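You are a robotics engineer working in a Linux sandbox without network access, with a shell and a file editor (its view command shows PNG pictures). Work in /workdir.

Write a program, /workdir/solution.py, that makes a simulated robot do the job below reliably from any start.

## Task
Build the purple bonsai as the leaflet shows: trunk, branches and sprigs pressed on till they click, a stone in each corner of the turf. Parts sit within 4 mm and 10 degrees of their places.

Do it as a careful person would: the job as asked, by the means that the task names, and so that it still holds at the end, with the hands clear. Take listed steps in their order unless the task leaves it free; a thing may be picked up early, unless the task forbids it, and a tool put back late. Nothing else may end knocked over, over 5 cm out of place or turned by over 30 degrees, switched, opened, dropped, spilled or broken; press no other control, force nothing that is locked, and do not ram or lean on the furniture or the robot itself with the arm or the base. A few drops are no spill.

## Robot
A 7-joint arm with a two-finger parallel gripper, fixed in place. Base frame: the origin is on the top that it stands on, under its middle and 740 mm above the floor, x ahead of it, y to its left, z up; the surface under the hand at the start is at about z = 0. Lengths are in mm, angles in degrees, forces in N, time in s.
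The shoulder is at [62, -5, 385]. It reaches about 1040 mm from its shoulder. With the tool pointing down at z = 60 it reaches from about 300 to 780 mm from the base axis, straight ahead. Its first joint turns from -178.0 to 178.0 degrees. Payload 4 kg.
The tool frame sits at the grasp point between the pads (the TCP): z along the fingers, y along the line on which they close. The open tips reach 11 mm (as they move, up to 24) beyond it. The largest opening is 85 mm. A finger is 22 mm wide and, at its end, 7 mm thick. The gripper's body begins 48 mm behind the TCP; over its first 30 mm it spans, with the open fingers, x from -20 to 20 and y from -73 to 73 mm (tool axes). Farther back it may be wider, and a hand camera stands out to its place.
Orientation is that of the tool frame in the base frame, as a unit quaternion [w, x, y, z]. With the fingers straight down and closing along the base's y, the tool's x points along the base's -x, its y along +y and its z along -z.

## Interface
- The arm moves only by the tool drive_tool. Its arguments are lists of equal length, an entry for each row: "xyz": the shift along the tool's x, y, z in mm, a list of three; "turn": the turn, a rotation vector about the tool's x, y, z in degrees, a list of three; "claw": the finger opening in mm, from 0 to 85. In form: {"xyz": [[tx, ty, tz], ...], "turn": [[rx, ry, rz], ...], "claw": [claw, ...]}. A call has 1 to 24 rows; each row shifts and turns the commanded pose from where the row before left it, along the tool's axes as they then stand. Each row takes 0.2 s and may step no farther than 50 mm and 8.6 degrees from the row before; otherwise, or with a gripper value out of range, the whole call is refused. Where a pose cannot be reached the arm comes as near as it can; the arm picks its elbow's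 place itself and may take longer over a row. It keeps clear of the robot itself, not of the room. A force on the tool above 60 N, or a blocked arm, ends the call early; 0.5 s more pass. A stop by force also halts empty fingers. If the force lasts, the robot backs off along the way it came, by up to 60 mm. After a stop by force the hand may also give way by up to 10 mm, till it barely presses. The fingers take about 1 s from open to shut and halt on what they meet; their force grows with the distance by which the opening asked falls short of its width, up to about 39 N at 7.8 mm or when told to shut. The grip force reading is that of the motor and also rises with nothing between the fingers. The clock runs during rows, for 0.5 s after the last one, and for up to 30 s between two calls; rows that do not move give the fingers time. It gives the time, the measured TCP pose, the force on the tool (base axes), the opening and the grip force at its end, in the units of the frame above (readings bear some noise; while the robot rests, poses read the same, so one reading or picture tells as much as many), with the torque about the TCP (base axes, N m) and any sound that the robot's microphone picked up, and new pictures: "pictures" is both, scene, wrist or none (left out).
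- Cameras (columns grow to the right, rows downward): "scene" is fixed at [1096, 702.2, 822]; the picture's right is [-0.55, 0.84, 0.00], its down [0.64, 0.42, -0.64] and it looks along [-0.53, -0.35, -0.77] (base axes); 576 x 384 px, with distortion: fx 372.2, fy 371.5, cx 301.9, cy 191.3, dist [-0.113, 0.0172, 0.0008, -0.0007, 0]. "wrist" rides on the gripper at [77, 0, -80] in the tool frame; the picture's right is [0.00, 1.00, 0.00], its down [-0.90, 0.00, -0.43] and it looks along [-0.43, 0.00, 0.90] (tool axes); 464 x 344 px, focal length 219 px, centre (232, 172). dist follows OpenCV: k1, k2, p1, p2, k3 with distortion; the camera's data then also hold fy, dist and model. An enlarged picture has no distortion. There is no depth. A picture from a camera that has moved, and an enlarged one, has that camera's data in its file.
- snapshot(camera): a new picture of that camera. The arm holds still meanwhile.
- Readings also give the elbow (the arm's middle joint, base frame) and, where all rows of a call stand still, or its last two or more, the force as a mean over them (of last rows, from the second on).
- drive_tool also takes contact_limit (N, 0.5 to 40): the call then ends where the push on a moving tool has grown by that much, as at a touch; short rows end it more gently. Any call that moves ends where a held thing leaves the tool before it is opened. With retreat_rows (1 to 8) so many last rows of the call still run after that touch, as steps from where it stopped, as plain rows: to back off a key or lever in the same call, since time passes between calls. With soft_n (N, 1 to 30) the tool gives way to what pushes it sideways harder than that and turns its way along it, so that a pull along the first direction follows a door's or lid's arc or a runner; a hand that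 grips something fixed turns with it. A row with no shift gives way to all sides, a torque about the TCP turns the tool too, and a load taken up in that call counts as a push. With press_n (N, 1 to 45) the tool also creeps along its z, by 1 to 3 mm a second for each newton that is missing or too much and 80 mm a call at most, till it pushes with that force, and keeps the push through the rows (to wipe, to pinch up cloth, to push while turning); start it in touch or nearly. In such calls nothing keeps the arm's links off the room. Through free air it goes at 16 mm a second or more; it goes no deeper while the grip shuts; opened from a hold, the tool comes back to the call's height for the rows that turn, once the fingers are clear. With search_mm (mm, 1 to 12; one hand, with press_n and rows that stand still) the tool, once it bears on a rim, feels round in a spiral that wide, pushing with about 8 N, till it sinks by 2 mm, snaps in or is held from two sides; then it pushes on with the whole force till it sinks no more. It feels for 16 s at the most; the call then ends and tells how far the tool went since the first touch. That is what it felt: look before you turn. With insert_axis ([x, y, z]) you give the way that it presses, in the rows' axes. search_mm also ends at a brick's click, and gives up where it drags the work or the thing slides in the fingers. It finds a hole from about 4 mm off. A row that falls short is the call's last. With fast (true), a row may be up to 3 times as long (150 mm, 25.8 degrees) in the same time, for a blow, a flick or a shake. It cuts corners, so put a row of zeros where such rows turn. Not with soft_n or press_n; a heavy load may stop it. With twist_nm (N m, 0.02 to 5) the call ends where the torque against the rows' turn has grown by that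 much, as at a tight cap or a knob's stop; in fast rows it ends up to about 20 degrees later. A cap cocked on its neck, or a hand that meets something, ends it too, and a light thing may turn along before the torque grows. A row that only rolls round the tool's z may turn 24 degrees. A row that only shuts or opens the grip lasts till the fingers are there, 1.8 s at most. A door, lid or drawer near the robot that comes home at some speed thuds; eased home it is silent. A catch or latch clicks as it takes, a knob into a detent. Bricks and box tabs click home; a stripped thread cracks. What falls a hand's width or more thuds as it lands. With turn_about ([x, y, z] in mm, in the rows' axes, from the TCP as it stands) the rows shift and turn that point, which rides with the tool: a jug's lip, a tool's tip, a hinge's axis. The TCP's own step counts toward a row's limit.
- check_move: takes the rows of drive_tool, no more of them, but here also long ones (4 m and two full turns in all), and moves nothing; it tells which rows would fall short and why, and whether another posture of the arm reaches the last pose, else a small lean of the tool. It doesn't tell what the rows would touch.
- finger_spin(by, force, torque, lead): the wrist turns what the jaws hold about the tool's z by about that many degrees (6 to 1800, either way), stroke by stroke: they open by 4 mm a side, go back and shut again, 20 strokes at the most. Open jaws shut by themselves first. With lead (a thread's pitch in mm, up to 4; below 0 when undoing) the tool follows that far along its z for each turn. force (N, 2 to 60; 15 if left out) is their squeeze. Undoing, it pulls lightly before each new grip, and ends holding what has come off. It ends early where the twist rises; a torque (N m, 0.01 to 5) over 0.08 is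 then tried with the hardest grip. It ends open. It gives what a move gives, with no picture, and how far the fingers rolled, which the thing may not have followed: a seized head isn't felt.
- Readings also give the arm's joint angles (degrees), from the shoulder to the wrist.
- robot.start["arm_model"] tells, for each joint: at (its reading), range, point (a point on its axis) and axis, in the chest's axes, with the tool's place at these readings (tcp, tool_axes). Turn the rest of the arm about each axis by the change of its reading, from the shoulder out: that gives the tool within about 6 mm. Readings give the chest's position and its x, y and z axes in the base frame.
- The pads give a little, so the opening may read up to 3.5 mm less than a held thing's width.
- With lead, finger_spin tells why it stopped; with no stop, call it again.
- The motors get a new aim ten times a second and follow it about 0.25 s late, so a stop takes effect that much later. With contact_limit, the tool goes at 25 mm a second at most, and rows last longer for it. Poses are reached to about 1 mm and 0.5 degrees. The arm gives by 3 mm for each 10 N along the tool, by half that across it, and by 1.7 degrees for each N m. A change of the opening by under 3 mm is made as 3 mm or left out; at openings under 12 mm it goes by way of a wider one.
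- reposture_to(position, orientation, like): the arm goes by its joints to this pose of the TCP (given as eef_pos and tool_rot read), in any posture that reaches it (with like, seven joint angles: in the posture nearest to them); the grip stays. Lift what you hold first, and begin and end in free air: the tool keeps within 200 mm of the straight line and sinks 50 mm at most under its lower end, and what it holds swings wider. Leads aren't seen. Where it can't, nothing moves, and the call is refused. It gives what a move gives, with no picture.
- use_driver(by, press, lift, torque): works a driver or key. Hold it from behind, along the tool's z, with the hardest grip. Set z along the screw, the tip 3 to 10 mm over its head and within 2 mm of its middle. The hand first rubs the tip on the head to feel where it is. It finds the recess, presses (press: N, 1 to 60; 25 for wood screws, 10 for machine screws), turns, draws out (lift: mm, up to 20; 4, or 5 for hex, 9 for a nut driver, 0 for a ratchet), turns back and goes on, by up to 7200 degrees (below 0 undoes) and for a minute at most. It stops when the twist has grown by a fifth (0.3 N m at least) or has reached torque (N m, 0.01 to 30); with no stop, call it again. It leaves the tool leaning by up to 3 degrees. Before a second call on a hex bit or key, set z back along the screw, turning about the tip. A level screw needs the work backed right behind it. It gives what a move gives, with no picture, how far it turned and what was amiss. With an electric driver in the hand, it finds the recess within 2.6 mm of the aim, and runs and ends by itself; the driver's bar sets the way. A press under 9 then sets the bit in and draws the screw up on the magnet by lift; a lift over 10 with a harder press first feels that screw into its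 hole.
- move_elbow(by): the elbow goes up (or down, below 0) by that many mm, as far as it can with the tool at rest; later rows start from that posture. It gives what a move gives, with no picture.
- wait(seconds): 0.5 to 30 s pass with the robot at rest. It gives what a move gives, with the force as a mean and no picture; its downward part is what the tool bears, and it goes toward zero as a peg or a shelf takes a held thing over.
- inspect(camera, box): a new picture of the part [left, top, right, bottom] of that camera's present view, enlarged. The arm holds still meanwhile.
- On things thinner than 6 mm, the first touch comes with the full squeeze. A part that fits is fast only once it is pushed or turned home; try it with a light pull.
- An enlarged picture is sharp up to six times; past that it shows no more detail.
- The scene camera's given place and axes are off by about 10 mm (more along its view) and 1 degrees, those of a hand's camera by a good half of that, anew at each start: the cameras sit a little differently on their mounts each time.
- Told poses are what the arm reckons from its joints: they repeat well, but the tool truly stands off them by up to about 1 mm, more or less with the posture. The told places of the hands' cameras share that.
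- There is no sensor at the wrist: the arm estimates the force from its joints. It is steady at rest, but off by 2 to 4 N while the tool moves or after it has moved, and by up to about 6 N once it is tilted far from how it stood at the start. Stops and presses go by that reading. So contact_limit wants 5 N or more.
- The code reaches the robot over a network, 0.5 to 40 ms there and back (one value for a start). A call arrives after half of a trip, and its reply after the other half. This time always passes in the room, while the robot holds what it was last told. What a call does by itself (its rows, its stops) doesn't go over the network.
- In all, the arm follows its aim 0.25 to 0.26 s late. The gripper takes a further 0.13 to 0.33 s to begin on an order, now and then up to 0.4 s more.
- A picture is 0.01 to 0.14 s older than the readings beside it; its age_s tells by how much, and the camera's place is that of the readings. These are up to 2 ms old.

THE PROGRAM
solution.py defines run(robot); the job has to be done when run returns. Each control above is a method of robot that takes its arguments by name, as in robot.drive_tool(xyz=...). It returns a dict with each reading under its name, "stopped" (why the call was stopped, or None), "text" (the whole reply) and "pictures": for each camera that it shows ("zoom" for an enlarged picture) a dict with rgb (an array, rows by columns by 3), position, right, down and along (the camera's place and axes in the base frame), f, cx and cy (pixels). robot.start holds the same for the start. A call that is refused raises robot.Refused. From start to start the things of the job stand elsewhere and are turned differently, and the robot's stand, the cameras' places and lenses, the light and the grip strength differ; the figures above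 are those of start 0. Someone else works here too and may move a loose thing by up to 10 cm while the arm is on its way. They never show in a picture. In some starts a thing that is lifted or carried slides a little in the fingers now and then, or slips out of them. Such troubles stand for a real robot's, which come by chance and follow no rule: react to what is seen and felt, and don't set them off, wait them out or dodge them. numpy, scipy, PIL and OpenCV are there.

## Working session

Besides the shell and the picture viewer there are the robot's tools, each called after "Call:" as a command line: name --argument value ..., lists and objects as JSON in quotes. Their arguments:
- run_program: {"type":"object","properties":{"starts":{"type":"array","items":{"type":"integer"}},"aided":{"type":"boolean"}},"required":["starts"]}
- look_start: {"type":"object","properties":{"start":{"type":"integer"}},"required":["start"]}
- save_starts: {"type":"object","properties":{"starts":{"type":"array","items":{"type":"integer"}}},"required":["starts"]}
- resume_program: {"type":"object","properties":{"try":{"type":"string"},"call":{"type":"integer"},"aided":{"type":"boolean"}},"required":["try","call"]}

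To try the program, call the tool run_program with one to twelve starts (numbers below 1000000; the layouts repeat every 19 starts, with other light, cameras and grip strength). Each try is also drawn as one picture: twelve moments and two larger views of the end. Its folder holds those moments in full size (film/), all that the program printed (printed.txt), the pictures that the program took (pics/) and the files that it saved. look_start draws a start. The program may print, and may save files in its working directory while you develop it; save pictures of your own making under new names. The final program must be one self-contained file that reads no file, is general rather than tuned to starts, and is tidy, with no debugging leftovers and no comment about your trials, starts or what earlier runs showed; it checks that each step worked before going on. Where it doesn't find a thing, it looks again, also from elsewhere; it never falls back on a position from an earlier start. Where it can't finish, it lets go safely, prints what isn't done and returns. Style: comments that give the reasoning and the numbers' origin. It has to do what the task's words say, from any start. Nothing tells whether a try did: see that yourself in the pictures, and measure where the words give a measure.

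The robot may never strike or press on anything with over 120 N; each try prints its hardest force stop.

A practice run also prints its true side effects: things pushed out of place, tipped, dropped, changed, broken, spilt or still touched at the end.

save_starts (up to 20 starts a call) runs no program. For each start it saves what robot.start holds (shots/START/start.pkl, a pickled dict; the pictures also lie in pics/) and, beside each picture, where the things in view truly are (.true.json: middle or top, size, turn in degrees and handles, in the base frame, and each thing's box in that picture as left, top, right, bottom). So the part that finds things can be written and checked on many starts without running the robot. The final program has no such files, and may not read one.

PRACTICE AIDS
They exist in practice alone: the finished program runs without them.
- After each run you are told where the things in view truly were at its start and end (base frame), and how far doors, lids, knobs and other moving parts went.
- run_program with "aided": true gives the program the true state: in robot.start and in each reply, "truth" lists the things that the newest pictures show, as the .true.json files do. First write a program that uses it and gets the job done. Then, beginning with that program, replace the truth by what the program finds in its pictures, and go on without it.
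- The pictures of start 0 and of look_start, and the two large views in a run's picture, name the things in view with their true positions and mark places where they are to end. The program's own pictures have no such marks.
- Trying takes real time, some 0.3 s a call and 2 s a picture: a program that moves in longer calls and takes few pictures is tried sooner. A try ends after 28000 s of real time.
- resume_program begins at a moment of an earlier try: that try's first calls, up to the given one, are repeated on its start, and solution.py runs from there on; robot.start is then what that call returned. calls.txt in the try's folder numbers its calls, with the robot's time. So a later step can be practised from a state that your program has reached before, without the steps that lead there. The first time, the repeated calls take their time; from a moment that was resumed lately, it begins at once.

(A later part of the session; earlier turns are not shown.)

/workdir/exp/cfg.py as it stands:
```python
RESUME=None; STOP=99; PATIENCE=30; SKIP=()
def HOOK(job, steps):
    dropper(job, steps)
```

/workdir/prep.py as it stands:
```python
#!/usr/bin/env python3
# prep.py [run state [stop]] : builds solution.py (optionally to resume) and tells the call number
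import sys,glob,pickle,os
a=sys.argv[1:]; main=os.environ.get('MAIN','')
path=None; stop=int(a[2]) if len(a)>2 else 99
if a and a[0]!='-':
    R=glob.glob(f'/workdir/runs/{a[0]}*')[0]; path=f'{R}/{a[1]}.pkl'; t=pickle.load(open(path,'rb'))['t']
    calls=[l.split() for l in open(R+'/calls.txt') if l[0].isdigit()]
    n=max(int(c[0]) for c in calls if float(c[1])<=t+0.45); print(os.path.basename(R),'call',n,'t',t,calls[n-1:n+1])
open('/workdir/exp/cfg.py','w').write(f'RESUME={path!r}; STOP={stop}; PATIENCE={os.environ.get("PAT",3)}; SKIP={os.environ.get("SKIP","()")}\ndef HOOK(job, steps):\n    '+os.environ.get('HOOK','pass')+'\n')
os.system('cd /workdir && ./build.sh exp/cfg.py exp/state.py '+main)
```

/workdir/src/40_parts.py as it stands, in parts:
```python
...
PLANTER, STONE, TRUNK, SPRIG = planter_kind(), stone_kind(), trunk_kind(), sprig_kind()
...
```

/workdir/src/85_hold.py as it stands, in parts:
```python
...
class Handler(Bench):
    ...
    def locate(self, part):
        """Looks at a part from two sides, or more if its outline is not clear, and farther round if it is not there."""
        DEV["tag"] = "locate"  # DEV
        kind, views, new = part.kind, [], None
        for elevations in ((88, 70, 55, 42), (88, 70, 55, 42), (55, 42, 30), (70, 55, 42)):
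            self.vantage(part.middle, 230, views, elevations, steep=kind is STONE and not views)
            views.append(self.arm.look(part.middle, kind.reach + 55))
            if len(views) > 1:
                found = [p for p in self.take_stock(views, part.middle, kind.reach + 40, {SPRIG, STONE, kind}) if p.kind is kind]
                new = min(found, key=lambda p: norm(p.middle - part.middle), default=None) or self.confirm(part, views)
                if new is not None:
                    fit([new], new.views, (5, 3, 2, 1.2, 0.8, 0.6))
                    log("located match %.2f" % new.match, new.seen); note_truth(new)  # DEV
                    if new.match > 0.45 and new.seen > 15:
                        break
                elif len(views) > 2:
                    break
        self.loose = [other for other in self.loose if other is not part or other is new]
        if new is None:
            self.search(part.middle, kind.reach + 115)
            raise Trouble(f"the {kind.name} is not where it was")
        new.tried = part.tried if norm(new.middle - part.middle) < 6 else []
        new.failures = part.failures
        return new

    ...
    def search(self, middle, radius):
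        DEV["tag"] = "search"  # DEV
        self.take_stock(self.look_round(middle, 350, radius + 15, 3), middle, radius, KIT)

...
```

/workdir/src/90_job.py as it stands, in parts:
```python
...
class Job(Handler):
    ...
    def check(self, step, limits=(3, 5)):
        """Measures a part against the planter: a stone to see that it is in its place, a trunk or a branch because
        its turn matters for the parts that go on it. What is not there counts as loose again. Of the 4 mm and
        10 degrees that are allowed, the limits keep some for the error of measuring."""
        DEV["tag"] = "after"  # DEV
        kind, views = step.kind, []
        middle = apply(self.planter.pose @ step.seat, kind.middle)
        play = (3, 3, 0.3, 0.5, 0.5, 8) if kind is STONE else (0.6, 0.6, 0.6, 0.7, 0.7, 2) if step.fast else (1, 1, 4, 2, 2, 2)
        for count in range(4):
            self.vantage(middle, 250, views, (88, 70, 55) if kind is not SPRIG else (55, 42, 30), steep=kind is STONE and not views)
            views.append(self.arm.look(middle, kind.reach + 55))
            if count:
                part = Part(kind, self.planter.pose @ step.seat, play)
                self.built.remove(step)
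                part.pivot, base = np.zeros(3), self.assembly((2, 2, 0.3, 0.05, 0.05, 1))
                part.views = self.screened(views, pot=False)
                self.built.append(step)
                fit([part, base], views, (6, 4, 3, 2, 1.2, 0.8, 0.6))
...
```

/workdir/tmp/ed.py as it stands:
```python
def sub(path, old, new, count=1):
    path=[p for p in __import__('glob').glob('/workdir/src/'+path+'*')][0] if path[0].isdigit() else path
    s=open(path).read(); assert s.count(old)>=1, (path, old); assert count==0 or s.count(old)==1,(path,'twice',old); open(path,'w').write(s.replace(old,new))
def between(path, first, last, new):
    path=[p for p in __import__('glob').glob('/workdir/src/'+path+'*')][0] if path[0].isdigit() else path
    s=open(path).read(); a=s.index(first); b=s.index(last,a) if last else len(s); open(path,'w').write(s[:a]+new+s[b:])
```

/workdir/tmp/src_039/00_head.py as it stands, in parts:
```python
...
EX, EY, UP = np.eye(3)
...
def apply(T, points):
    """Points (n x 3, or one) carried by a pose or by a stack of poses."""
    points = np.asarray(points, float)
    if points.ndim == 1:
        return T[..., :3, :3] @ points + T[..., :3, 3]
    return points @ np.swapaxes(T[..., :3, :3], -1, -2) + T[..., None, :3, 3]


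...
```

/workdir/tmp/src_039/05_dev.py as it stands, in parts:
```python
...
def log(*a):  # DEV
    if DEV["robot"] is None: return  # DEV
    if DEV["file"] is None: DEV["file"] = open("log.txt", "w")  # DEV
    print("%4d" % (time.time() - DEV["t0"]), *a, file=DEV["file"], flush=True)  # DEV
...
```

```bash
cd /workdir; cat > tmp/t53.py <<'E'
import re,glob
for f in sorted(glob.glob('/workdir/runs/04*/log.txt')):
    L=open(f).read().split('\n'); name=''
    for k,l in enumerate(L):
        if '=====' in l: name=l.split('=====')[1]
        m=re.search(r'check (\[.*?\]) (\[.*?\]) match (\S+) (\S+) presence (\S+)',l)
        if m:
            a,p=float(m[3]),float(m[5])
            if a<0.45 or p<0.3: print(f.split('/')[3],l[:5],name,m[1],m[2],a,m[4],p,'OLD',a>.2 and p>(0 if a>.35 else .4),'NEW',a>max(.37-.4*p,.2), '|',L[k+1][5:60] if 'TROUBLE' in L[k+1] else L[k+2][5:60] if 'TROUBLE' in L[k+2] else '')
E
python tmp/t53.py | cut -c1-230
```

```text
043_start11  943   forked branch [-0.5  1.   3.1] [-0.5  0.2 -0.5] 0.05 0.66 -0.59 OLD False NEW False | 
043_start11  947   forked branch [-0.8  1.   2.2] [-0.8  0.5  0.3] 0.07 0.65 -0.62 OLD False NEW False | 
043_start11  950   forked branch [-1.2  1.   1.7] [-0.1  1.1  1.4] 0.1 0.66 -0.48 OLD False NEW False | TROUBLE the forked branch is not in its place
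043_start2  372   trunk [-0.5 -0.   0.8] [0.  0.  0.1] 0.11 0.79 -0.49 OLD False NEW False | 
043_start2  377   trunk [-0.4  0.6  2.2] [-0.1 -0.1  0.2] 0.11 0.83 -0.53 OLD False NEW False | 
043_start2  382   trunk [0.  0.1 0.4] [-0.1 -0.4 -0.5] 0.11 0.84 -0.52 OLD False NEW False | TROUBLE the trunk is not in its place
043_start2  579   long branch [-0.6 -0.2 -0.8] [ 0.4  0.  -0.3] 0.13 0.59 -0.01 OLD False NEW False | 
043_start2  587   long branch [-0.9 -0.7  0.6] [ 0.4 -0.1 -0.7] 0.11 0.59 -0.18 OLD False NEW False | 
043_start2  599   long branch [-1.1 -0.8  0.9] [ 0.7 -0.1 -0.9] 0.1 0.62 -0.25 OLD False NEW False | TROUBLE the long branch is not in its place
043_start2 1211   sprig 1 on the forked branch [-0.1 -0.2  0. ] [-0.  -0.  -0.1] 0.0 0.68 0.32 OLD False NEW False | 
043_start2 1245   sprig 1 on the forked branch [-0.2  0.2 -0.1] [ 0.  -0.  -0.1] 0.0 0.68 0.34 OLD False NEW False | 
043_start2 1252   sprig 1 on the forked branch [-0.1  0.2 -0.2] [-0. -0. -0.] 0.0 0.66 0.4 OLD False NEW False | 
043_start2 1293   sprig 1 on the forked branch [-0.1 -0.1  0. ] [-0. -0. -0.] 0.0 0.68 0.29 OLD False NEW False | 
043_start2 1300   sprig 1 on the forked branch [-0.1 -0.  -0.7] [-0.  0. -0.] 0.0 0.66 0.47 OLD False NEW False | 
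043_start2 1342   sprig 1 on the forked branch [ 0.  -0.2 -0.1] [-0.  -0.  -0.1] 0.0 0.68 0.29 OLD False NEW False | 
043_start2 1350   sprig 1 on the forked branch [ 0.1 -0.1 -0.2] [-0.  -0.  -0.1] 0.0 0.67 0.38 OLD False NEW False | 
043_start2 1390   sprig 1 on the forked branch [ 0.5  0.3 -0.3] [-0.  -0.  -0.1] 0.0 0.67 0.37 OLD False NEW False | 
043_start2 1429   sprig 1 on the forked branch [0.4 0.2 0. ] [ 0.  -0.  -0.2] 0.0 0.70 0.17 OLD False NEW False | 
043_start2 1468   sprig 1 on the forked branch [ 0.1  0.2 -0.1] [ 0.  -0.  -0.1] 0.0 0.69 0.31 OLD False NEW False | 
044_start12  736   long branch [-0.  -0.  -0.4] [-0.4  0.3  0. ] 0.07 0.59 -0.23 OLD False NEW False | 
044_start12  744   long branch [-0.3 -0.  -0.3] [-0.3  0.3 -0.3] 0.08 0.60 -0.13 OLD False NEW False | 
044_start12  753   long branch [-0.3  0.5  0.2] [ 0.1  0.1 -0.2] 0.08 0.63 -0.28 OLD False NEW False | TROUBLE the long branch is not in its place
044_start12 1549   forked branch [-0.2  0.3  2.7] [ 0.4 -0.5 -0.9] 0.09 0.69 -0.61 OLD False NEW False | 
044_start12 1553   forked branch [-0.4  0.3  1. ] [ 0.6 -0.2 -1.5] 0.08 0.69 -0.52 OLD False NEW False | 
044_start12 1559   forked branch [-0.5  0.  -0.2] [-0.3  0.4 -0.8] 0.08 0.69 -0.43 OLD False NEW False | TROUBLE the forked branch is not in its place
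044_start12 2216   sprig 3 on the short branch [ 0.3 -0.   0.7] [-0.  -0.1 -0.2] 0.74 0.56 -0.06 OLD False NEW True | TROUBLE the sprig 3 on the short branch is not in its p
044_start15  656   long branch [-0.4  0.3 -1.3] [-0.3  0.3  0.2] 0.07 0.56 -0.19 OLD False NEW False | 
044_start15  664   long branch [-0.2 -0.1 -0.5] [-0.7 -0.4  0.2] 0.06 0.59 -0.32 OLD False NEW False | 
044_start15  675   long branch [-0.2 -0.2 -0.5] [-0.4  0.1  0.1] 0.06 0.61 -0.33 OLD False NEW False | TROUBLE the long branch is not in its place
044_start15 1783   sprig 1 on the forked branch [-0.   0.5  0. ] [-0.  -0.   0.2] 0.0 0.64 -0.34 OLD False NEW False | 
044_start15 1786   sprig 1 on the forked branch [0.1 0.4 0. ] [ 0.  -0.   0.1] 0.0 0.65 -0.56 OLD False NEW False | 
044_start15 1795   sprig 1 on the forked branch [0.  0.4 0.1] [-0.  -0.   0.1] 0.0 0.64 -0.67 OLD False NEW False | TROUBLE the sprig 1 on the forked branch is not in its 
044_start3 1056   sprig 1 on the trunk [0.6 0.1 0.2] [ 0.   0.  -0.1] 0.0 0.66 -1.0 OLD False NEW False | 
044_start3 1063   sprig 1 on the trunk [0.5 0.2 0.2] [ 0.  0. -0.] 0.0 0.64 -1.0 OLD False NEW False | 
044_start3 1067   sprig 1 on the trunk [0.5 0.1 0.2] [0. 0. 0.] 0.0 0.63 -1.0 OLD False NEW False | TROUBLE the sprig 1 on the trunk is not in its place
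044_start7  613   short branch [ 0.8 -0.2 -0.8] [-0.6 -0.1 -1.1] 0.14 0.64 0.29 OLD False NEW False | 
044_start7  620   short branch [ 0.4 -0.1 -0.7] [0.2 0.5 0. ] 0.12 0.70 0.02 OLD False NEW False | 
044_start7  626   short branch [ 0.2 -0.1 -1. ] [0.2 0.3 0.2] 0.11 0.68 -0.12 OLD False NEW False | TROUBLE the short branch is not in its place
044_start7 1464   sprig 3 on the short branch [0.5 0.4 0.2] [ 0. -0.  0.] 0.0 0.58 -1.0 OLD False NEW False | 
044_start7 1469   sprig 3 on the short branch [0.5 0.6 0.2] [ 0. -0.  0.] 0.0 0.55 -0.97 OLD False NEW False | 
044_start7 1476   sprig 3 on the short branch [0.6 0.4 0.1] [-0. -0. -0.] 0.0 0.58 -0.97 OLD False NEW False | TROUBLE the sprig 3 on the short branch is not in its p
```

```bash
cd /workdir; awk '{t=$1+0; if (t>1150 && t<1520) print}' runs/043_start2/log.txt | grep -v "reposture_to\|  dq \|route\|wait {\|drive_tool\|picture" | cut -c1-200 | head -90
```

```text
1152 check [-0.4  0.3  0.4] [ 0.  -0.  -0.1] match 0.59 0.70 presence 0.96 base [-0.5  0.  -0.1]
1153 tune scene [-1.5  0.3 -2.5] match 0.67 751
1153 STATE done7 t 1525.7
1153 ===== sprig 1 on the forked branch
1154 ranks [ 3.   2.7  3.7  1.9  7.9  1.5  1.8  2.1  7.2 21.2]
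1159 stock [('sprig', 336, 401, 21, 90)] 10
1159 located match 0.85 52
1160 pick 42 seat 528 both 18 best 1.8
1163 grip 262 cost 1.8 width 42.0 z in part [ 0.6 -0.4 -0.7] at [-12.8   7.4  57.7] z [-0.7  0.1 -0.7]
1164 sharpened 0.4 1.7 match 0.85 95
1171    in hand tries 1 score 0.96
1171 in hand [ 0.8 -0.2  1.1] [21.2 -0.9 21.4] match 0.98 41
1171 STATE held8 t 1553.7
1172 watch [ 0.1 -0.3 -0. ] 0.0 match 0.66 550
1172 bring [0.5 0.5 0.5 0.8] 43 0.0
1189    in hand tries 1 score 0.92
1189 in hand [-0.1  0.3  0.6] [-0.4 -0.8  0. ] match 0.93 40
1192    registered 0.68 498
1192    registered 0.59 54
1192 line up: held [-0.5 -0.3 -0.2] [ 0.  -1.2 -1.4] match 0.97 [67] target [-0.6  0.4 -1.1] match 0.87 [76] doubt (1.5, 0.6) pic 177
1192 FORCED DROP sprig 1 on the forked branch
1196 aimed [0. 0. 0.]
1211 check [-0.1 -0.2  0. ] [-0.  -0.  -0.1] match 0.00 0.68 presence 0.32 base [-0.1 -0.2 -0.1]
1214 check [ 0.2  0.  -1.9] [-0.1  0.1 -0.1] match 1.00 0.68 presence 0.59 base [ 0.1 -0.2  0.1]
1214 STATE set9 t 1605.1
1215 presses [1.  1.  1.1 1.1] 72
1221 pressed 8 6.5 [0. 0. 0.]
1223 pressed 14 6.3 [-0.  -0.5  0. ]
1225 pressed 20 6.2 [-0.6 -0.7  0. ]
1227 pressed 27 6.1 [-1.2 -1.3  0. ]
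1229 pressed 35 5.8 [-2.3 -1.7  0. ]
1231 pressed 45 5.1 [-4.2 -2.8  0. ]
1245 check [-0.2  0.2 -0.1] [ 0.  -0.  -0.1] match 0.00 0.68 presence 0.34 base [-0.2  0.2  0.1]
1252 check [-0.1  0.2 -0.2] [-0. -0. -0.] match 0.00 0.66 presence 0.40 base [-0.1  0.2  0.2]
1263 check [-0.1  0.1 -1.9] [ 0.   0.  -0.1] match 1.00 0.66 presence 0.56 base [-0.   0.2  0.3]
1263 TROUBLE the sprig 1 on the forked branch does not click
1263 STATE trouble4 t 1662.6
1263 STATE set9 t 1662.6
1263 presses [1.1 1.1 1.2 1.2] 52
1270 pressed 8 6.6 [0. 0. 0.]
1272 pressed 14 6.2 [ 0.2 -0.5  0. ]
1274 pressed 20 6.1 [-1.  -1.1  0. ]
1276 pressed 27 5.9 [-2.5 -1.6  0. ]
1278 pressed 35 5.7 [-3.9 -2.1  0. ]
1280 pressed 45 4.4 [-5.  -3.4  0. ]
1293 check [-0.1 -0.1  0. ] [-0. -0. -0.] match 0.00 0.68 presence 0.29 base [-0.1 -0.2 -0. ]
1300 check [-0.1 -0.  -0.7] [-0.  0. -0.] match 0.00 0.66 presence 0.47 base [-0.2 -0.1 -0. ]
1312 check [-0.1  0.  -1.9] [ 0.  0. -0.] match 0.95 0.65 presence 0.56 base [-0.1 -0.  -0. ]
1312 TROUBLE the sprig 1 on the forked branch does not click
1312 STATE trouble5 t 1715.4
1312 STATE set9 t 1715.4
1312 presses [1.1 1.1 1.2 1.2] 52
1319 pressed 8 5.9 [0. 0. 0.]
1321 pressed 14 5.6 [0.1 0.8 0. ]
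1323 pressed 20 5.6 [-0.5  1.   0. ]
1325 pressed 27 5.4 [-1.7  1.   0. ]
1327 pressed 35 5.3 [-3.   0.9  0. ]
1329 pressed 45 4.9 [-4.7  0.4  0. ]
1342 check [ 0.  -0.2 -0.1] [-0.  -0.  -0.1] match 0.00 0.68 presence 0.29 base [-0.  -0.2  0.1]
1350 check [ 0.1 -0.1 -0.2] [-0.  -0.  -0.1] match 0.00 0.67 presence 0.38 base [ 0.1 -0.2  0.1]
1361 check [ 0.1 -0.  -1.8] [ 0.  -0.  -0.1] match 1.00 0.66 presence 0.58 base [ 0.1 -0.   0.2]
1361 TROUBLE the sprig 1 on the forked branch does not click
1361 STATE trouble6 t 1768.4
1361 STATE set9 t 1768.4
1361 presses [1.1 1.1 1.2 1.2] 52
1368 pressed 8 6.3 [0. 0. 0.]
1370 pressed 14 6.1 [0.4 0.2 0. ]
1372 pressed 20 6.0 [-0.3  0.1  0. ]
1374 pressed 27 5.9 [-1.1 -0.3  0. ]
1376 pressed 35 5.6 [-2.1 -0.5  0. ]
1377 pressed 45 5.4 [-3.2 -0.8  0. ]
1390 check [ 0.5  0.3 -0.3] [-0.  -0.  -0.1] match 0.00 0.67 presence 0.37 base [0.4 0.3 0.1]
1398 check [ 0.4  0.3 -0.5] [-0.  -0.  -0.1] match 1.00 0.66 presence 0.44 base [0.3 0.2 0. ]
1398 TROUBLE the sprig 1 on the forked branch does not click
1398 STATE trouble7 t 1807.6
1398 STATE set9 t 1807.6
1398 presses [0.9 0.9 1.  1. ] 107
1403 pressed 8 6.4 [0. 0. 0.]
1405 pressed 14 6.2 [-0.1  0.9  0. ]
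1407 pressed 20 6.1 [-1.5  0.8  0. ]
1409 pressed 27 6.0 [-2.9  0.8  0. ]
1411 pressed 35 5.9 [-4.   0.5  0. ]
1413 pressed 45 5.4 [-5.1 -0.1  0. ]
1429 check [0.4 0.2 0. ] [ 0.  -0.  -0.2] match 0.00 0.70 presence 0.17 base [ 0.   0.1 -0. ]
1436 check [ 0.4 -0.  -1.5] [ 0.2 -0.1 -0.2] match 0.94 0.69 presence 0.41 base [0.2 0.3 0.1]
1436 TROUBLE the sprig 1 on the forked branch does not click
1436 STATE trouble8 t 1846.8
1436 STATE set9 t 1846.8
1436 presses [1.  1.  1.1 1.1] 72
1443 pressed 8 6.8 [0. 0. 0.]
```

```bash
cd /workdir/tmp; cat > e1.py <<'E'
from ed import *
sub('90','''        middle = apply(self.planter.pose @ step.seat, kind.middle)
''','''        # From over 50 degrees up, a sprig's crown hides its stem.
        aim, elevations = (10 * UP, (40, 30, 20)) if kind is SPRIG else (kind.middle, (88, 70, 55))
        middle = apply(self.planter.pose @ step.seat, aim)
''')
sub('90','''views, (88, 70, 55) if kind is not SPRIG else (55, 42, 30), steep''','''views, elevations, steep''')
E
python e1.py; cd ..; cat exp/state.py | head -60; MAIN=exp/x_drop.py PAT=16 HOOK='dropper(job, steps)' ./prep.py - -
```

```text
KINDS = {k.name: k for k in (PLANTER, STONE, SPRIG, *BLACK_KINDS, *BOARDS)}
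def dump(job, name):
    a = job.arm
    P = lambda p: (p.kind.name, p.pose)
    save(name, dict(table=job.table, leaflet=job.leaflet, planter=job.planter.pose, gains=a.gains, mount=a.mount, scene=a.scene.pose, cal=a.scene_is_calibrated, aim=a.aim, claw=a.claw,
        boards=[P(p) for p in job.boards], loose=[P(p) for p in job.loose], built=[(s.name, s.measured) for s in job.built], slack=[s.name for s in job.built if not s.fast], counted={k.name: n for k, n in job.counted.items()}, new=1,
        held=None if job.held is None else (*P(job.held), job.held.width), t=a.reading["t"], reading={k: v for k, v in a.reading.items() if k not in ("truth", "pictures")}, start={k: v for k, v in DEV["start"].items() if k != "truth"}))
    log("STATE", name, "t", a.reading["t"])
def load(robot, path, steps):
    S = pickle.load(open(path, "rb"))
    now = robot.start
    class R:
        start = S["start"]
    job = Job(R); a = job.arm; a.robot = robot; a.reading = now; DEV["start"] = S["start"]
    if "joint angles" not in now: a.call("wait", seconds=0.5)
    a.mount, a.scene.pose, a.scene_is_calibrated, a.aim, a.claw = S["mount"], S["scene"], S["cal"], S["aim"], S["claw"]
    a.gains = S.get("gains", a.gains)
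    job.table, job.leaflet, job.surveyed = S["table"], S["leaflet"], True
    job.planter = Part(PLANTER, S["planter"], play=(15, 15, 0.5, 0.05, 0.05, 5))
    job.boards = [Part(KINDS[k], T) for k, T in S["boards"]]; job.loose = [Part(KINDS[k], T) for k, T in S["loose"]]
    for name, seat in S["built"]:
        s = [s for s in steps if s.name == name][0]; s.measured = seat if "new" in S else None; job.built.append(s); s.fast = name not in S.get("slack", ())
    job.counted = {KINDS[k]: n for k, n in S["counted"].items()} if isinstance(S.get("counted"), dict) else dict(KIT)
    if S["held"]:
        k, T, w = S["held"]; job.held = Part(KINDS[k], T, (1.2, 1.0, 1.2, 3, 6, 3)); job.held.held, job.held.width = True, w
        if k == "sprig": job.held.shape = sprig_shape(min(a.opening / 40, 1))
    return job
class Resumed:
    def __init__(s, robot): s.real, s.start = robot, pickle.load(open(RESUME, "rb"))["start"]
2939 solution.py
```

Call:
run_program --starts '[12,15]'

```text
start 12: the program ran to its end; ended at 2716 s after 1673 calls; force stops 0; side effects: none; picture: runs/045_start12/film.png
truly, at the start (base frame, mm): tree planter middle [520.0, 240.0, 41.0], turned 180.0 degrees; marble stone middle [689.0, 337.0, 10.0], turned 62.0 degrees; marble stone middle [553.0, 89.0, 10.0], turned 77.0 degrees; marble stone middle [681.0, 257.0, 10.0], turned 145.0 degrees; marble stone middle [448.0, 367.0, 10.0], turned 157.0 degrees; wrapped trunk middle [1027.0, 174.0, 34.0], turned 2.0 degrees; long branch middle [887.0, 295.0, 50.0], turned 169.0 degrees; short branch middle [911.0, 443.0, 25.0], turned 29.0 degrees; forked branch middle [779.0, 98.0, 19.0], turned 168.0 degrees; round sprig middle [600.0, 358.0, 21.0], turned -117.0 degrees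; round sprig middle [50.0, 331.0, 21.0], turned -59.0 degrees; round sprig middle [362.0, 408.0, 21.0], turned -51.0 degrees; round sprig middle [519.0, 471.0, 21.0], turned -61.0 degrees; round sprig middle [58.0, 414.0, 21.0], turned -105.0 degrees; round sprig middle [246.0, 312.0, 35.0], turned 110.0 degrees; round sprig middle [102.0, 483.0, 21.0], turned 114.0 degrees
truly, at the end (base frame, mm): tree planter middle [520.0, 240.0, 41.0], turned -180.0 degrees; marble stone middle [594.0, 206.0, 66.0], turned -179.0 degrees; marble stone middle [592.0, 274.0, 66.0], turned -177.0 degrees; marble stone middle [445.0, 206.0, 66.0], turned 179.0 degrees; marble stone middle [447.0, 273.0, 66.0], turned -179.0 degrees; wrapped trunk middle [529.0, 223.0, 153.0], turned -180.0 degrees; long branch middle [618.0, 240.0, 163.0], turned -180.0 degrees; short branch middle [448.0, 240.0, 182.0], turned -180.0 degrees; forked branch middle [533.0, 164.0, 203.0], turned -180.0 degrees; round sprig middle [446.0, 206.0, 237.0], turned 38.0 degrees; round sprig middle [530.0, 252.0, 260.0], turned 39.0 degrees; round sprig middle [670.0, 241.0, 201.0], turned 162.0 degrees; round sprig middle [502.0, 168.0, 259.0], turned 59.0 degrees; round sprig middle [622.0, 206.0, 219.0], turned -167.0 degrees; round sprig middle [533.0, 126.0, 240.0], turned -150.0 degrees; round sprig middle [564.0, 172.0, 255.0], turned -152.0 degrees
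0 left, 9 mishaps

start 15: the program ran to its end; ended at 3501 s after 2141 calls; force stops 0; side effects: none; picture: runs/045_start15/film.png
truly, at the start (base frame, mm): tree planter middle [520.0, 240.0, 41.0], turned 180.0 degrees; marble stone middle [514.0, 362.0, 10.0], turned -16.0 degrees; marble stone middle [623.0, 404.0, 10.0], turned 150.0 degrees; marble stone middle [363.0, 217.0, 10.0], turned -170.0 degrees; marble stone middle [430.0, 356.0, 10.0], turned 21.0 degrees; wrapped trunk middle [969.0, 135.0, 46.0], turned 125.0 degrees; long branch middle [871.0, 246.0, 50.0], turned -169.0 degrees; short branch middle [908.0, 406.0, 33.0], turned -29.0 degrees; forked branch middle [782.0, 61.0, 25.0], turned 44.0 degrees; round sprig middle [285.0, 169.0, 35.0], turned 149.0 degrees; round sprig middle [383.0, 466.0, 21.0], turned 68.0 degrees; round sprig middle [91.0, 420.0, 21.0], turned 99.0 degrees; round sprig middle [493.0, 465.0, 21.0], turned 14.0 degrees; round sprig middle [192.0, 414.0, 35.0], turned -68.0 degrees; round sprig middle [172.0, 319.0, 35.0], turned -71.0 degrees; round sprig middle [272.0, 80.0, 21.0], turned -179.0 degrees
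truly, at the end (base frame, mm): tree planter middle [519.0, 240.0, 41.0], turned -179.0 degrees; marble stone middle [446.0, 205.0, 66.0], turned -180.0 degrees; marble stone middle [592.0, 275.0, 66.0], turned -180.0 degrees; marble stone middle [593.0, 207.0, 66.0], turned -180.0 degrees; marble stone middle [440.0, 277.0, 66.0], turned 175.0 degrees; wrapped trunk middle [528.0, 223.0, 153.0], turned -179.0 degrees; long branch middle [617.0, 242.0, 163.0], turned -179.0 degrees; short branch middle [447.0, 239.0, 182.0], turned -179.0 degrees; forked branch middle [534.0, 165.0, 203.0], turned -178.0 degrees; round sprig middle [535.0, 126.0, 240.0], turned -121.0 degrees; round sprig middle [445.0, 205.0, 237.0], turned 75.0 degrees; round sprig middle [529.0, 252.0, 260.0], turned -136.0 degrees; round sprig middle [446.0, 273.0, 231.0], turned 31.0 degrees; round sprig middle [503.0, 167.0, 259.0], turned 159.0 degrees; round sprig middle [669.0, 243.0, 201.0], turned 58.0 degrees; round sprig middle [564.0, 173.0, 255.0], turned 162.0 degrees
Stopped: the stone is out of reach
1 left, 16 mishaps
```

```bash
cd /workdir; grep -h "TROUBLE\|FORCED\|PLAN" runs/045_start12/log.txt | cut -c1-160; echo; grep -h "TROUBLE\|FORCED\|=====" runs/045_start15/log.txt | cut -c1-160
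```

```text
   0 PLAN {'stone 1': (np.str_('lineup'), False), 'long branch': (np.str_('approach'), False), 'forked branch': (np.str_('approach'), False), 'sprig 1 on the lo
 117 FORCED DROP stone 1 False
 131 TROUBLE the stone 1 is not in its place
 138 TROUBLE the stone is out of reach
 148 TROUBLE the stone is out of reach
 577 FORCED DROP long branch False
 609 TROUBLE the long branch is not in its place
 640 TROUBLE the arm was stopped on its way (the held thing left the tool; the commanded pose is now the measured one)
 991 TROUBLE the forked branch has slipped out of the fingers
1031 FORCED DROP forked branch False
1048 TROUBLE the forked branch is not in its place
1088 TROUBLE the forked branch has been moved
1302 TROUBLE the fingers did not get round the sprig
1428 FORCED DROP sprig 1 on the long branch False
1554 FORCED DROP sprig 3 on the long branch True
1667 FORCED DROP sprig 2 on the short branch False
1797 FORCED DROP sprig 3 on the short branch False

  93 ===== stone 1
 146 ===== stone 2
 190 ===== stone 3
 235 ===== stone 4
 282 ===== trunk
 419 FORCED DROP trunk True
 423 TROUBLE the trunk has slipped out of the fingers
 501 ===== long branch
 580 TROUBLE the long branch has slipped out of the fingers
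 631 FORCED DROP long branch False
 662 TROUBLE the long branch is not in its place
 779 ===== short branch
 871 ===== forked branch
 947 ===== sprig 1 on the forked branch
 977 FORCED DROP sprig 1 on the forked branch False
 997 TROUBLE the sprig 1 on the forked branch is not in its place
1018 TROUBLE the sprig is not where it was
1067 ===== sprig 2 on the forked branch
1117 ===== sprig 3 on the forked branch
1188 ===== sprig 1 on the trunk
1223 FORCED DROP sprig 1 on the trunk False
1245 ===== sprig 1 on the long branch
1268 FORCED DROP sprig 1 on the long branch True
1293 TROUBLE the sprig 1 on the long branch is not in its place
1314 TROUBLE the sprig is not where it was
1378 TROUBLE the arm was stopped on its way (the held thing left the tool; the commanded pose is now the measured one)
1484 ===== sprig 2 on the long branch
1572 ===== sprig 3 on the long branch
1637 FORCED DROP sprig 3 on the long branch True
1663 TROUBLE the sprig 3 on the long branch is not in its place
1697 TROUBLE the sprig is not where it was
1813 ===== sprig 1 on the short branch
1938 ===== sprig 2 on the short branch
2052 FORCED DROP sprig 2 on the short branch False
2081 TROUBLE the sprig 2 on the short branch is not in its place
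2100 TROUBLE the sprig is out of reach
2295 ===== sprig 3 on the short branch
2410 FORCED DROP sprig 3 on the short branch False
2499 TROUBLE the stone 3 is not in its place
2535 ===== stone 3
2543 TROUBLE the stone is out of reach
2554 TROUBLE the stone is out of reach
2566 TROUBLE the stone is out of reach
```

View /workdir/runs/045_start15/film.png

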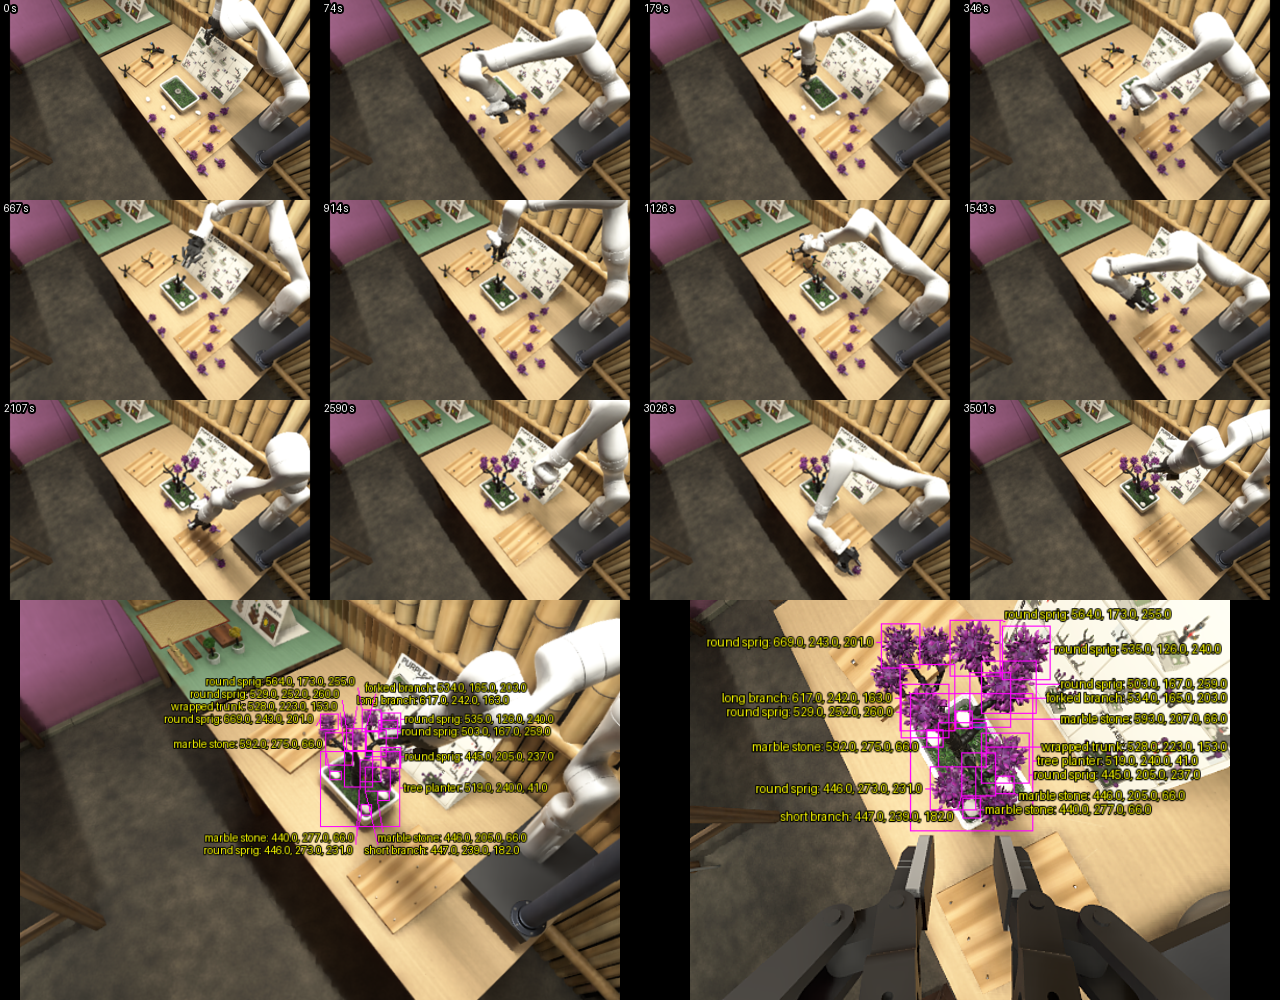

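```bash
cd /workdir; awk '{t=$1+0; if (t>2045 && t<2570) print}' runs/045_start15/log.txt | grep -v "reposture_to\|  dq \|route\|wait {\|picture\|pressed\|registered\|in hand tries" | cut -c1-210 | head -120
```

```text
2052 FORCED DROP sprig 2 on the short branch False
2053 drive_tool {} -> t2834 [441.8, 282.8, 283.0] F[1.6, -0.4, 3.6] w54.7 joints allow a turn about the tool's z of: [290.0, -140.0] | heard: thud
2055 drive_tool {} -> t2836 [441.8, 282.8, 282.9] F[1.6, -0.4, 3.6] w0.0 joints allow a turn about the tool's z of: [290.0, -140.0]
2056 drive_tool {} -> t2839 [441.8, 282.8, 282.9] F[1.5, -0.4, 3.6] w47.2 joints allow a turn about the tool's z of: [290.0, -140.0]
2057 drive_tool {} -> t2841 [442.2, 282.9, 335.5] F[0.5, -0.7, 2.2] w47.2 joints allow a turn about the tool's z of: [300.0, -140.0]
2058 drive_tool {} -> t2842 [442.2, 282.9, 335.4] F[0.4, -0.7, 2.3] w0.0 joints allow a turn about the tool's z of: [300.0, -140.0]
2059 drive_tool {} -> t2845 [442.2, 282.9, 335.4] F[0.4, -0.7, 2.3] w29.9 joints allow a turn about the tool's z of: [300.0, -140.0]
2069 check [-0.1 -0.2 -0.1] [ 0.   0.1 -0.5] match 0.00 0.52 presence -0.48 base [0.  0.5 0. ]
2074 check [-0.4 -0.1 -0.1] [ 0.   0.  -0.5] match 0.00 0.53 presence -0.65 base [-0.2  0.6  0. ]
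2081 check [-0.5  0.  -0.1] [ 0.   0.  -0.5] match 0.00 0.55 presence -0.61 base [-0.3  0.8  0. ]
2081 TROUBLE the sprig 2 on the short branch is not in its place
2081 STATE trouble10 t 2881.3
2082 ranks [2.]
2089 stock [('sprig', 517, 319, 33, 180)] 2
2089 located match 0.04 23
2094 stock [('sprig', 507, 319, 27, 0)] 3
2094 located match 0.00 0
2099 stock [('sprig', 507, 319, 27, 0)] 3
2100 located match 0.00 0
2100 pick 0 seat 768 both 0 best inf
2100 TROUBLE the sprig is out of reach
2100 STATE trouble11 t 2906.5
2101 ranks [35 39]
2111 stock [('sprig', 524, 322, 21, 90)] 2
2111 located match 0.64 11
2119 stock [('sprig', 525, 321, 21, 90)] 1
2119 located match 0.40 30
2126 stock [('sprig', 527, 318, 21, 90)] 1
2126 located match 0.34 35
2126 pick 0 seat 768 both 0 best inf
2128 detour 7.7 27 139
2129 drive_tool {} -> t2950 [442.5, 367.9, 145.4] F[0.5, -1.5, 1.0] w61.9 joints allow a turn about the tool's z of: [100.0, -350.0]
2131 grip 0 cost 7.7 width 48.0 z in part [-0.6 -0.7 -0.2] at [ 6.9 13.3 47. ] z [ 0.  -0.4 -0.9]
2132 sharpened 2.2 6.5 match 0.56 50
2133 drive_tool {} -> t2956 [516.1, 351.5, 68.0] F[0.3, -0.2, -0.6] w61.9 joints allow a turn about the tool's z of: [60.0, -330.0]
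2134 drive_tool {'contact_limit': 7} -> t2958 [515.7, 335.1, 33.5] F[0.4, -0.2, -0.5] w61.9 joints allow a turn about the tool's z of: [60.0, -330.0]
2135 drive_tool {} -> t2960 [516.0, 337.2, 35.3] F[-1.6, 1.7, 4.6] w37.1 joints allow a turn about the tool's z of: [60.0, -330.0]
2139 drive_tool {'contact_limit': 25} -> t2964 [514.9, 369.2, 56.2] F[-0.2, -0.9, -1.0] w36.7 joints allow a turn about the tool's z of: [50.0, -330.0]
2140 in hand [-9.8  7.1 13.8] [  72.7 -124.9   61.1] match 0.80 35
2141 bring [4.8 4.9 5.  5.5] 57 False
2163 drive_tool {'contact_limit': 6} -> t2990 [42.0, 355.3, 37.7] F[3.1, 1.4, -0.5] w35.6 joints allow a turn about the tool's z of: [340.0, -130.0] | stopped in row 15: the force on the tool changed by as much
2163 laid down at [0.8 0.5 1.6] [ -3.7 335.4  21.5] [0.9 0.5 0. ] tilt 90
2164 drive_tool {} -> t2992 [41.9, 355.2, 37.7] F[2.8, 1.4, -1.0] w53.6 joints allow a turn about the tool's z of: [340.0, -130.0]
2166 drive_tool {} -> t2994 [88.5, 352.6, 89.9] F[1.7, 0.3, -1.2] w53.6 joints allow a turn about the tool's z of: [350.0, -130.0]
2166 drive_tool {} -> t2995 [88.4, 352.5, 89.7] F[1.7, 0.4, -1.3] w0.0 joints allow a turn about the tool's z of: [350.0, -130.0]
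2168 drive_tool {} -> t2998 [88.4, 352.5, 89.7] F[1.7, 0.4, -1.2] w29.9 joints allow a turn about the tool's z of: [350.0, -130.0]
2168 ranks [6.6]
2175 stock [('sprig', 52, 364, 33, 180)] 1
2175 located match 0.67 43
2175 pick 5 seat 768 both 5 best 10.2
2177 detour 8.4 62 83
2178 drive_tool {} -> t3013 [52.0, 414.8, 147.0] F[-0.5, -1.3, 0.8] w56.2 joints allow a turn about the tool's z of: [170.0, -190.0]
2182 grip 22 cost 10.2 width 42.0 z in part [ 0.7 -0.4  0.5] at [-14.2   8.2  33.5] z [-0.9 -0.1 -0.5]
2183 sharpened 0.7 0.0 match 0.81 85
2184 drive_tool {} -> t3024 [100.9, 371.4, 46.4] F[3.6, 0.9, -0.8] w56.2 joints allow a turn about the tool's z of: [360.0, -90.0]
2186 drive_tool {'contact_limit': 7} -> t3026 [68.6, 366.6, 26.6] F[5.5, 1.2, -2.0] w56.2 joints allow a turn about the tool's z of: [360.0, -90.0]
2187 drive_tool {} -> t3028 [68.9, 366.7, 26.9] F[5.5, 1.2, -1.7] w33.1 joints allow a turn about the tool's z of: [360.0, -90.0]
2189 drive_tool {'contact_limit': 25} -> t3031 [68.7, 366.2, 66.6] F[4.0, 1.1, -2.7] w32.8 joints allow a turn about the tool's z of: [360.0, -90.0]
2191 in hand [0.8 0.  0.6] [ 25.7  -0.7 -15.1] match 0.94 32
2191 STATE held16 t 3031.8
2191 watch [-0.4  1.2 -0. ] 0.2 match 0.67 243
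2191 bring [6.1 6.7 7.6 inf] 25 0.0
2219    REFUSED hop [ 78.6  64.1  28.7  71.7  41.1 101.7  47.5] [ 89.6  96.6  48.6  67.8  40.2 101.1  48.4]
2219    REFUSED hop [ 78.6  64.1  28.7  71.7  41.1 101.7  47.5] [ 84.1  80.3  38.6  69.8  40.6 101.4  48. ]
2221    REFUSED hop [ 83.2  79.8  36.8  69.6  41.9 102.3  47. ] [ 89.6  96.6  48.6  67.8  40.2 101.1  48.4]
2224 in hand [-0.1 -0.3 -0.1] [-0.6  0.2  0. ] match 0.91 32
2225 drive_tool {} -> t3060 [437.5, 288.3, 253.3] F[2.3, -0.7, 4.3] w32.8 joints allow a turn about the tool's z of: [260.0, -140.0]
2226 line up: held [-0.3  0.1 -0.1] [-1.   0.3  0.6] match 0.97 [32] target [-0.1 -0.7 -0.5] match 0.84 [76] doubt (3.5, 0.6) pic 320
2226 aimed [0. 0. 0.]
2228 drive_tool {} -> t3061 [438.9, 288.0, 248.2] F[2.4, -1.1, 2.8] w32.8 joints allow a turn about the tool's z of: [260.0, -140.0]
2230 drive_tool {'contact_limit': 6} -> t3063 [437.8, 287.6, 244.2] F[2.9, -0.5, 5.1] w41.0 joints allow a turn about the tool's z of: [260.0, -140.0] | stopped in row 7: the force on the tool changed by as muc
2230 touch at [-0.1 -0.3 11. ]
2232 drive_tool {'press_n': 7, 'insert_axis': [0.8680414165840422, -0.02183285092691062, -0.496011517724309]} -> t3064 [438.8, 287.2, 243.2] F[2.1, -1.6, 5.4] w43.9 joints allow a turn about the tool's z of: [2
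2232 pushed to [ 0.9 -0.7 10. ]
2235 drive_tool {} -> t3067 [438.6, 287.8, 249.2] F[3.0, 0.1, 3.7] w43.9 joints allow a turn about the tool's z of: [260.0, -140.0]
2235 aimed [ 0.5 -0.5  1. ]
2236 drive_tool {} -> t3068 [438.6, 287.7, 249.1] F[3.0, 0.1, 3.7] w43.9 joints allow a turn about the tool's z of: [260.0, -140.0]
2239 drive_tool {'contact_limit': 6} -> t3070 [438.8, 287.6, 241.3] F[3.2, -2.1, 4.3] w43.9 joints allow a turn about the tool's z of: [250.0, -140.0] | stopped in row 10: the force on the tool changed by as mu
2239 touch at [0.4 0.2 7.2]
2241 drive_tool {'press_n': 7, 'insert_axis': [0.8666292357091336, -0.016118622833816487, -0.49869224759579367]} -> t3071 [438.8, 287.7, 241.2] F[2.4, -1.8, 7.6] w43.9 joints allow a turn about the tool's z of:
2241 pushed to [0.4 0.3 7.1]
2245 drive_tool {} -> t3074 [438.5, 287.5, 249.8] F[3.3, -2.3, 3.9] w43.9 joints allow a turn about the tool's z of: [260.0, -140.0]
2245 aimed [-0.5  1.  -1.8]
2246 drive_tool {} -> t3075 [437.8, 289.1, 246.3] F[2.3, -1.9, 3.7] w43.9 joints allow a turn about the tool's z of: [260.0, -130.0]
2249 drive_tool {'contact_limit': 6} -> t3076 [438.1, 288.2, 245.0] F[1.6, -2.5, 3.3] w43.9 joints allow a turn about the tool's z of: [260.0, -130.0] | stopped in row 5: the force on the tool changed by as muc
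2249 touch at [ 0.7 -0.7 13.6]
2251 drive_tool {'press_n': 7, 'insert_axis': [0.8648459986038967, -0.01911741468868694, -0.5016731238111621]} -> t3078 [437.8, 288.1, 245.3] F[2.1, -1.2, 6.5] w43.9 joints allow a turn about the tool's z of: [
2251 pushed to [ 0.4 -0.8 13.9]
2254 drive_tool {} -> t3080 [438.2, 288.6, 248.9] F[3.7, -2.3, 3.6] w43.9 joints allow a turn about the tool's z of: [260.0, -130.0]
2254 aimed [ 0.5 -1.5  1.2]
2255 drive_tool {} -> t3081 [438.0, 286.8, 249.7] F[3.1, -0.2, 4.5] w43.9 joints allow a turn about the tool's z of: [260.0, -140.0]
2258 drive_tool {'contact_limit': 6} -> t3083 [438.6, 287.4, 241.8] F[3.4, -1.0, 6.1] w43.9 joints allow a turn about the tool's z of: [250.0, -140.0] | stopped in row 10: the force on the tool changed by as mu
2258 touch at [0.2 1.  7.5]
2260 drive_tool {'press_n': 7, 'insert_axis': [0.8666866878891626, -0.01413498308206701, -0.4986525717260297]} -> t3085 [438.4, 287.3, 241.8] F[4.9, 1.2, 6.8] w43.9 joints allow a turn about the tool's z of: [2
2260 pushed to [-0.   0.9  7.5]
2263 drive_tool {} -> t3087 [438.2, 286.6, 249.4] F[2.5, -1.7, 4.1] w43.9 joints allow a turn about the tool's z of: [260.0, -140.0]
2263 aimed [-1.   1.5 -2.7]
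2264 drive_tool {} -> t3088 [436.6, 288.9, 246.2] F[3.9, -1.3, 7.7] w43.9 joints allow a turn about the tool's z of: [260.0, -140.0]
2266 drive_tool {'contact_limit': 6} -> t3090 [437.0, 288.1, 245.5] F[2.9, -1.9, 5.6] w43.9 joints allow a turn about the tool's z of: [260.0, -140.0] | stopped in row 4: the force on the tool changed by as muc
2266 touch at [ 0.1 -1.3 15. ]
2268 drive_tool {'press_n': 7, 'insert_axis': [0.865813578071209, -0.017545193225166955, -0.5000590107399547]} -> t3091 [436.7, 288.6, 245.8] F[3.9, -1.8, 7.3] w43.9 joints allow a turn about the tool's z of: [
2268 pushed to [-0.2 -0.8 15.3]
2271 drive_tool {} -> t3093 [436.7, 289.0, 249.6] F[3.3, -0.5, 5.9] w43.9 joints allow a turn about the tool's z of: [260.0, -140.0]
2271 aimed [ 1.  -1.5  0.9]
2272 drive_tool {} -> t3094 [438.4, 286.7, 249.6] F[2.2, -0.5, 5.5] w43.9 joints allow a turn about the tool's z of: [260.0, -140.0]
2275 drive_tool {'contact_limit': 6} -> t3097 [438.9, 287.4, 240.0] F[2.7, -1.7, 0.2] w43.9 joints allow a turn about the tool's z of: [250.0, -140.0] | stopped in row 10: the force on the tool changed by as mu
2275 touch at [-0.   1.   5.9]
2278 drive_tool {'press_n': 7, 'insert_axis': [0.8696391933143172, -0.014342190862232929, -0.4934794575389081]} -> t3098 [438.8, 287.5, 237.5] F[2.6, -0.6, 7.4] w43.9 joints allow a turn about the tool's z of: 
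2278 pushed to [-0.1  1.1  3.4]
2282 drive_tool {'press_n': 9, 'insert_axis': [0.8685868074321454, -0.012389573258022146, -0.49538213172188283]} -> t3100 [438.8, 287.3, 237.0] F[3.0, 1.1, 8.1] w43.9 joints allow a turn about the tool's z of: 
2284 drive_tool {'press_n': 13, 'insert_axis': [0.8685868074321454, -0.012389573258022146, -0.49538213172188283]} -> t3102 [438.6, 287.8, 235.8] F[0.2, 1.2, 13.1] w43.9 joints allow a turn about the tool's z of
2286 drive_tool {'press_n': 17, 'insert_axis': [0.867054360150634, -0.01402861966508645, -0.49801599811056985]} -> t3103 [438.6, 287.6, 234.8] F[0.2, 0.5, 16.6] w43.9 joints allow a turn about the tool's z of: 
2288 drive_tool {} -> t3104 [438.7, 287.4, 234.9] F[0.2, -0.9, 6.9] w43.9 joints allow a turn about the tool's z of: [250.0, -140.0]
2289 drive_tool {} -> t3105 [438.8, 287.3, 235.1] F[1.7, -1.0, 0.8] w43.9 joints allow a turn about the tool's z of: [250.0, -140.0]
2291 drive_tool {} -> t3106 [440.7, 288.1, 236.2] F[7.9, 1.0, 1.7] w48.2 joints allow a turn about the tool's z of: [250.0, -140.0]
2293 drive_tool {} -> t3108 [438.5, 286.3, 288.6] F[4.8, -1.7, 4.2] w49.7 joints allow a turn about the tool's z of: [260.0, -140.0]
2294 drive_tool {} -> t3109 [438.5, 286.3, 288.4] F[4.8, -1.7, 4.1] w0.0 joints allow a turn about the tool's z of: [260.0, -140.0]
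2295 drive_tool {} -> t3112 [438.5, 286.3, 288.3] F[4.9, -1.7, 4.1] w29.9 joints allow a turn about the tool's z of: [260.0, -140.0]
2295 STATE done16 t 3111.6
2295 ===== sprig 3 on the short branch
```

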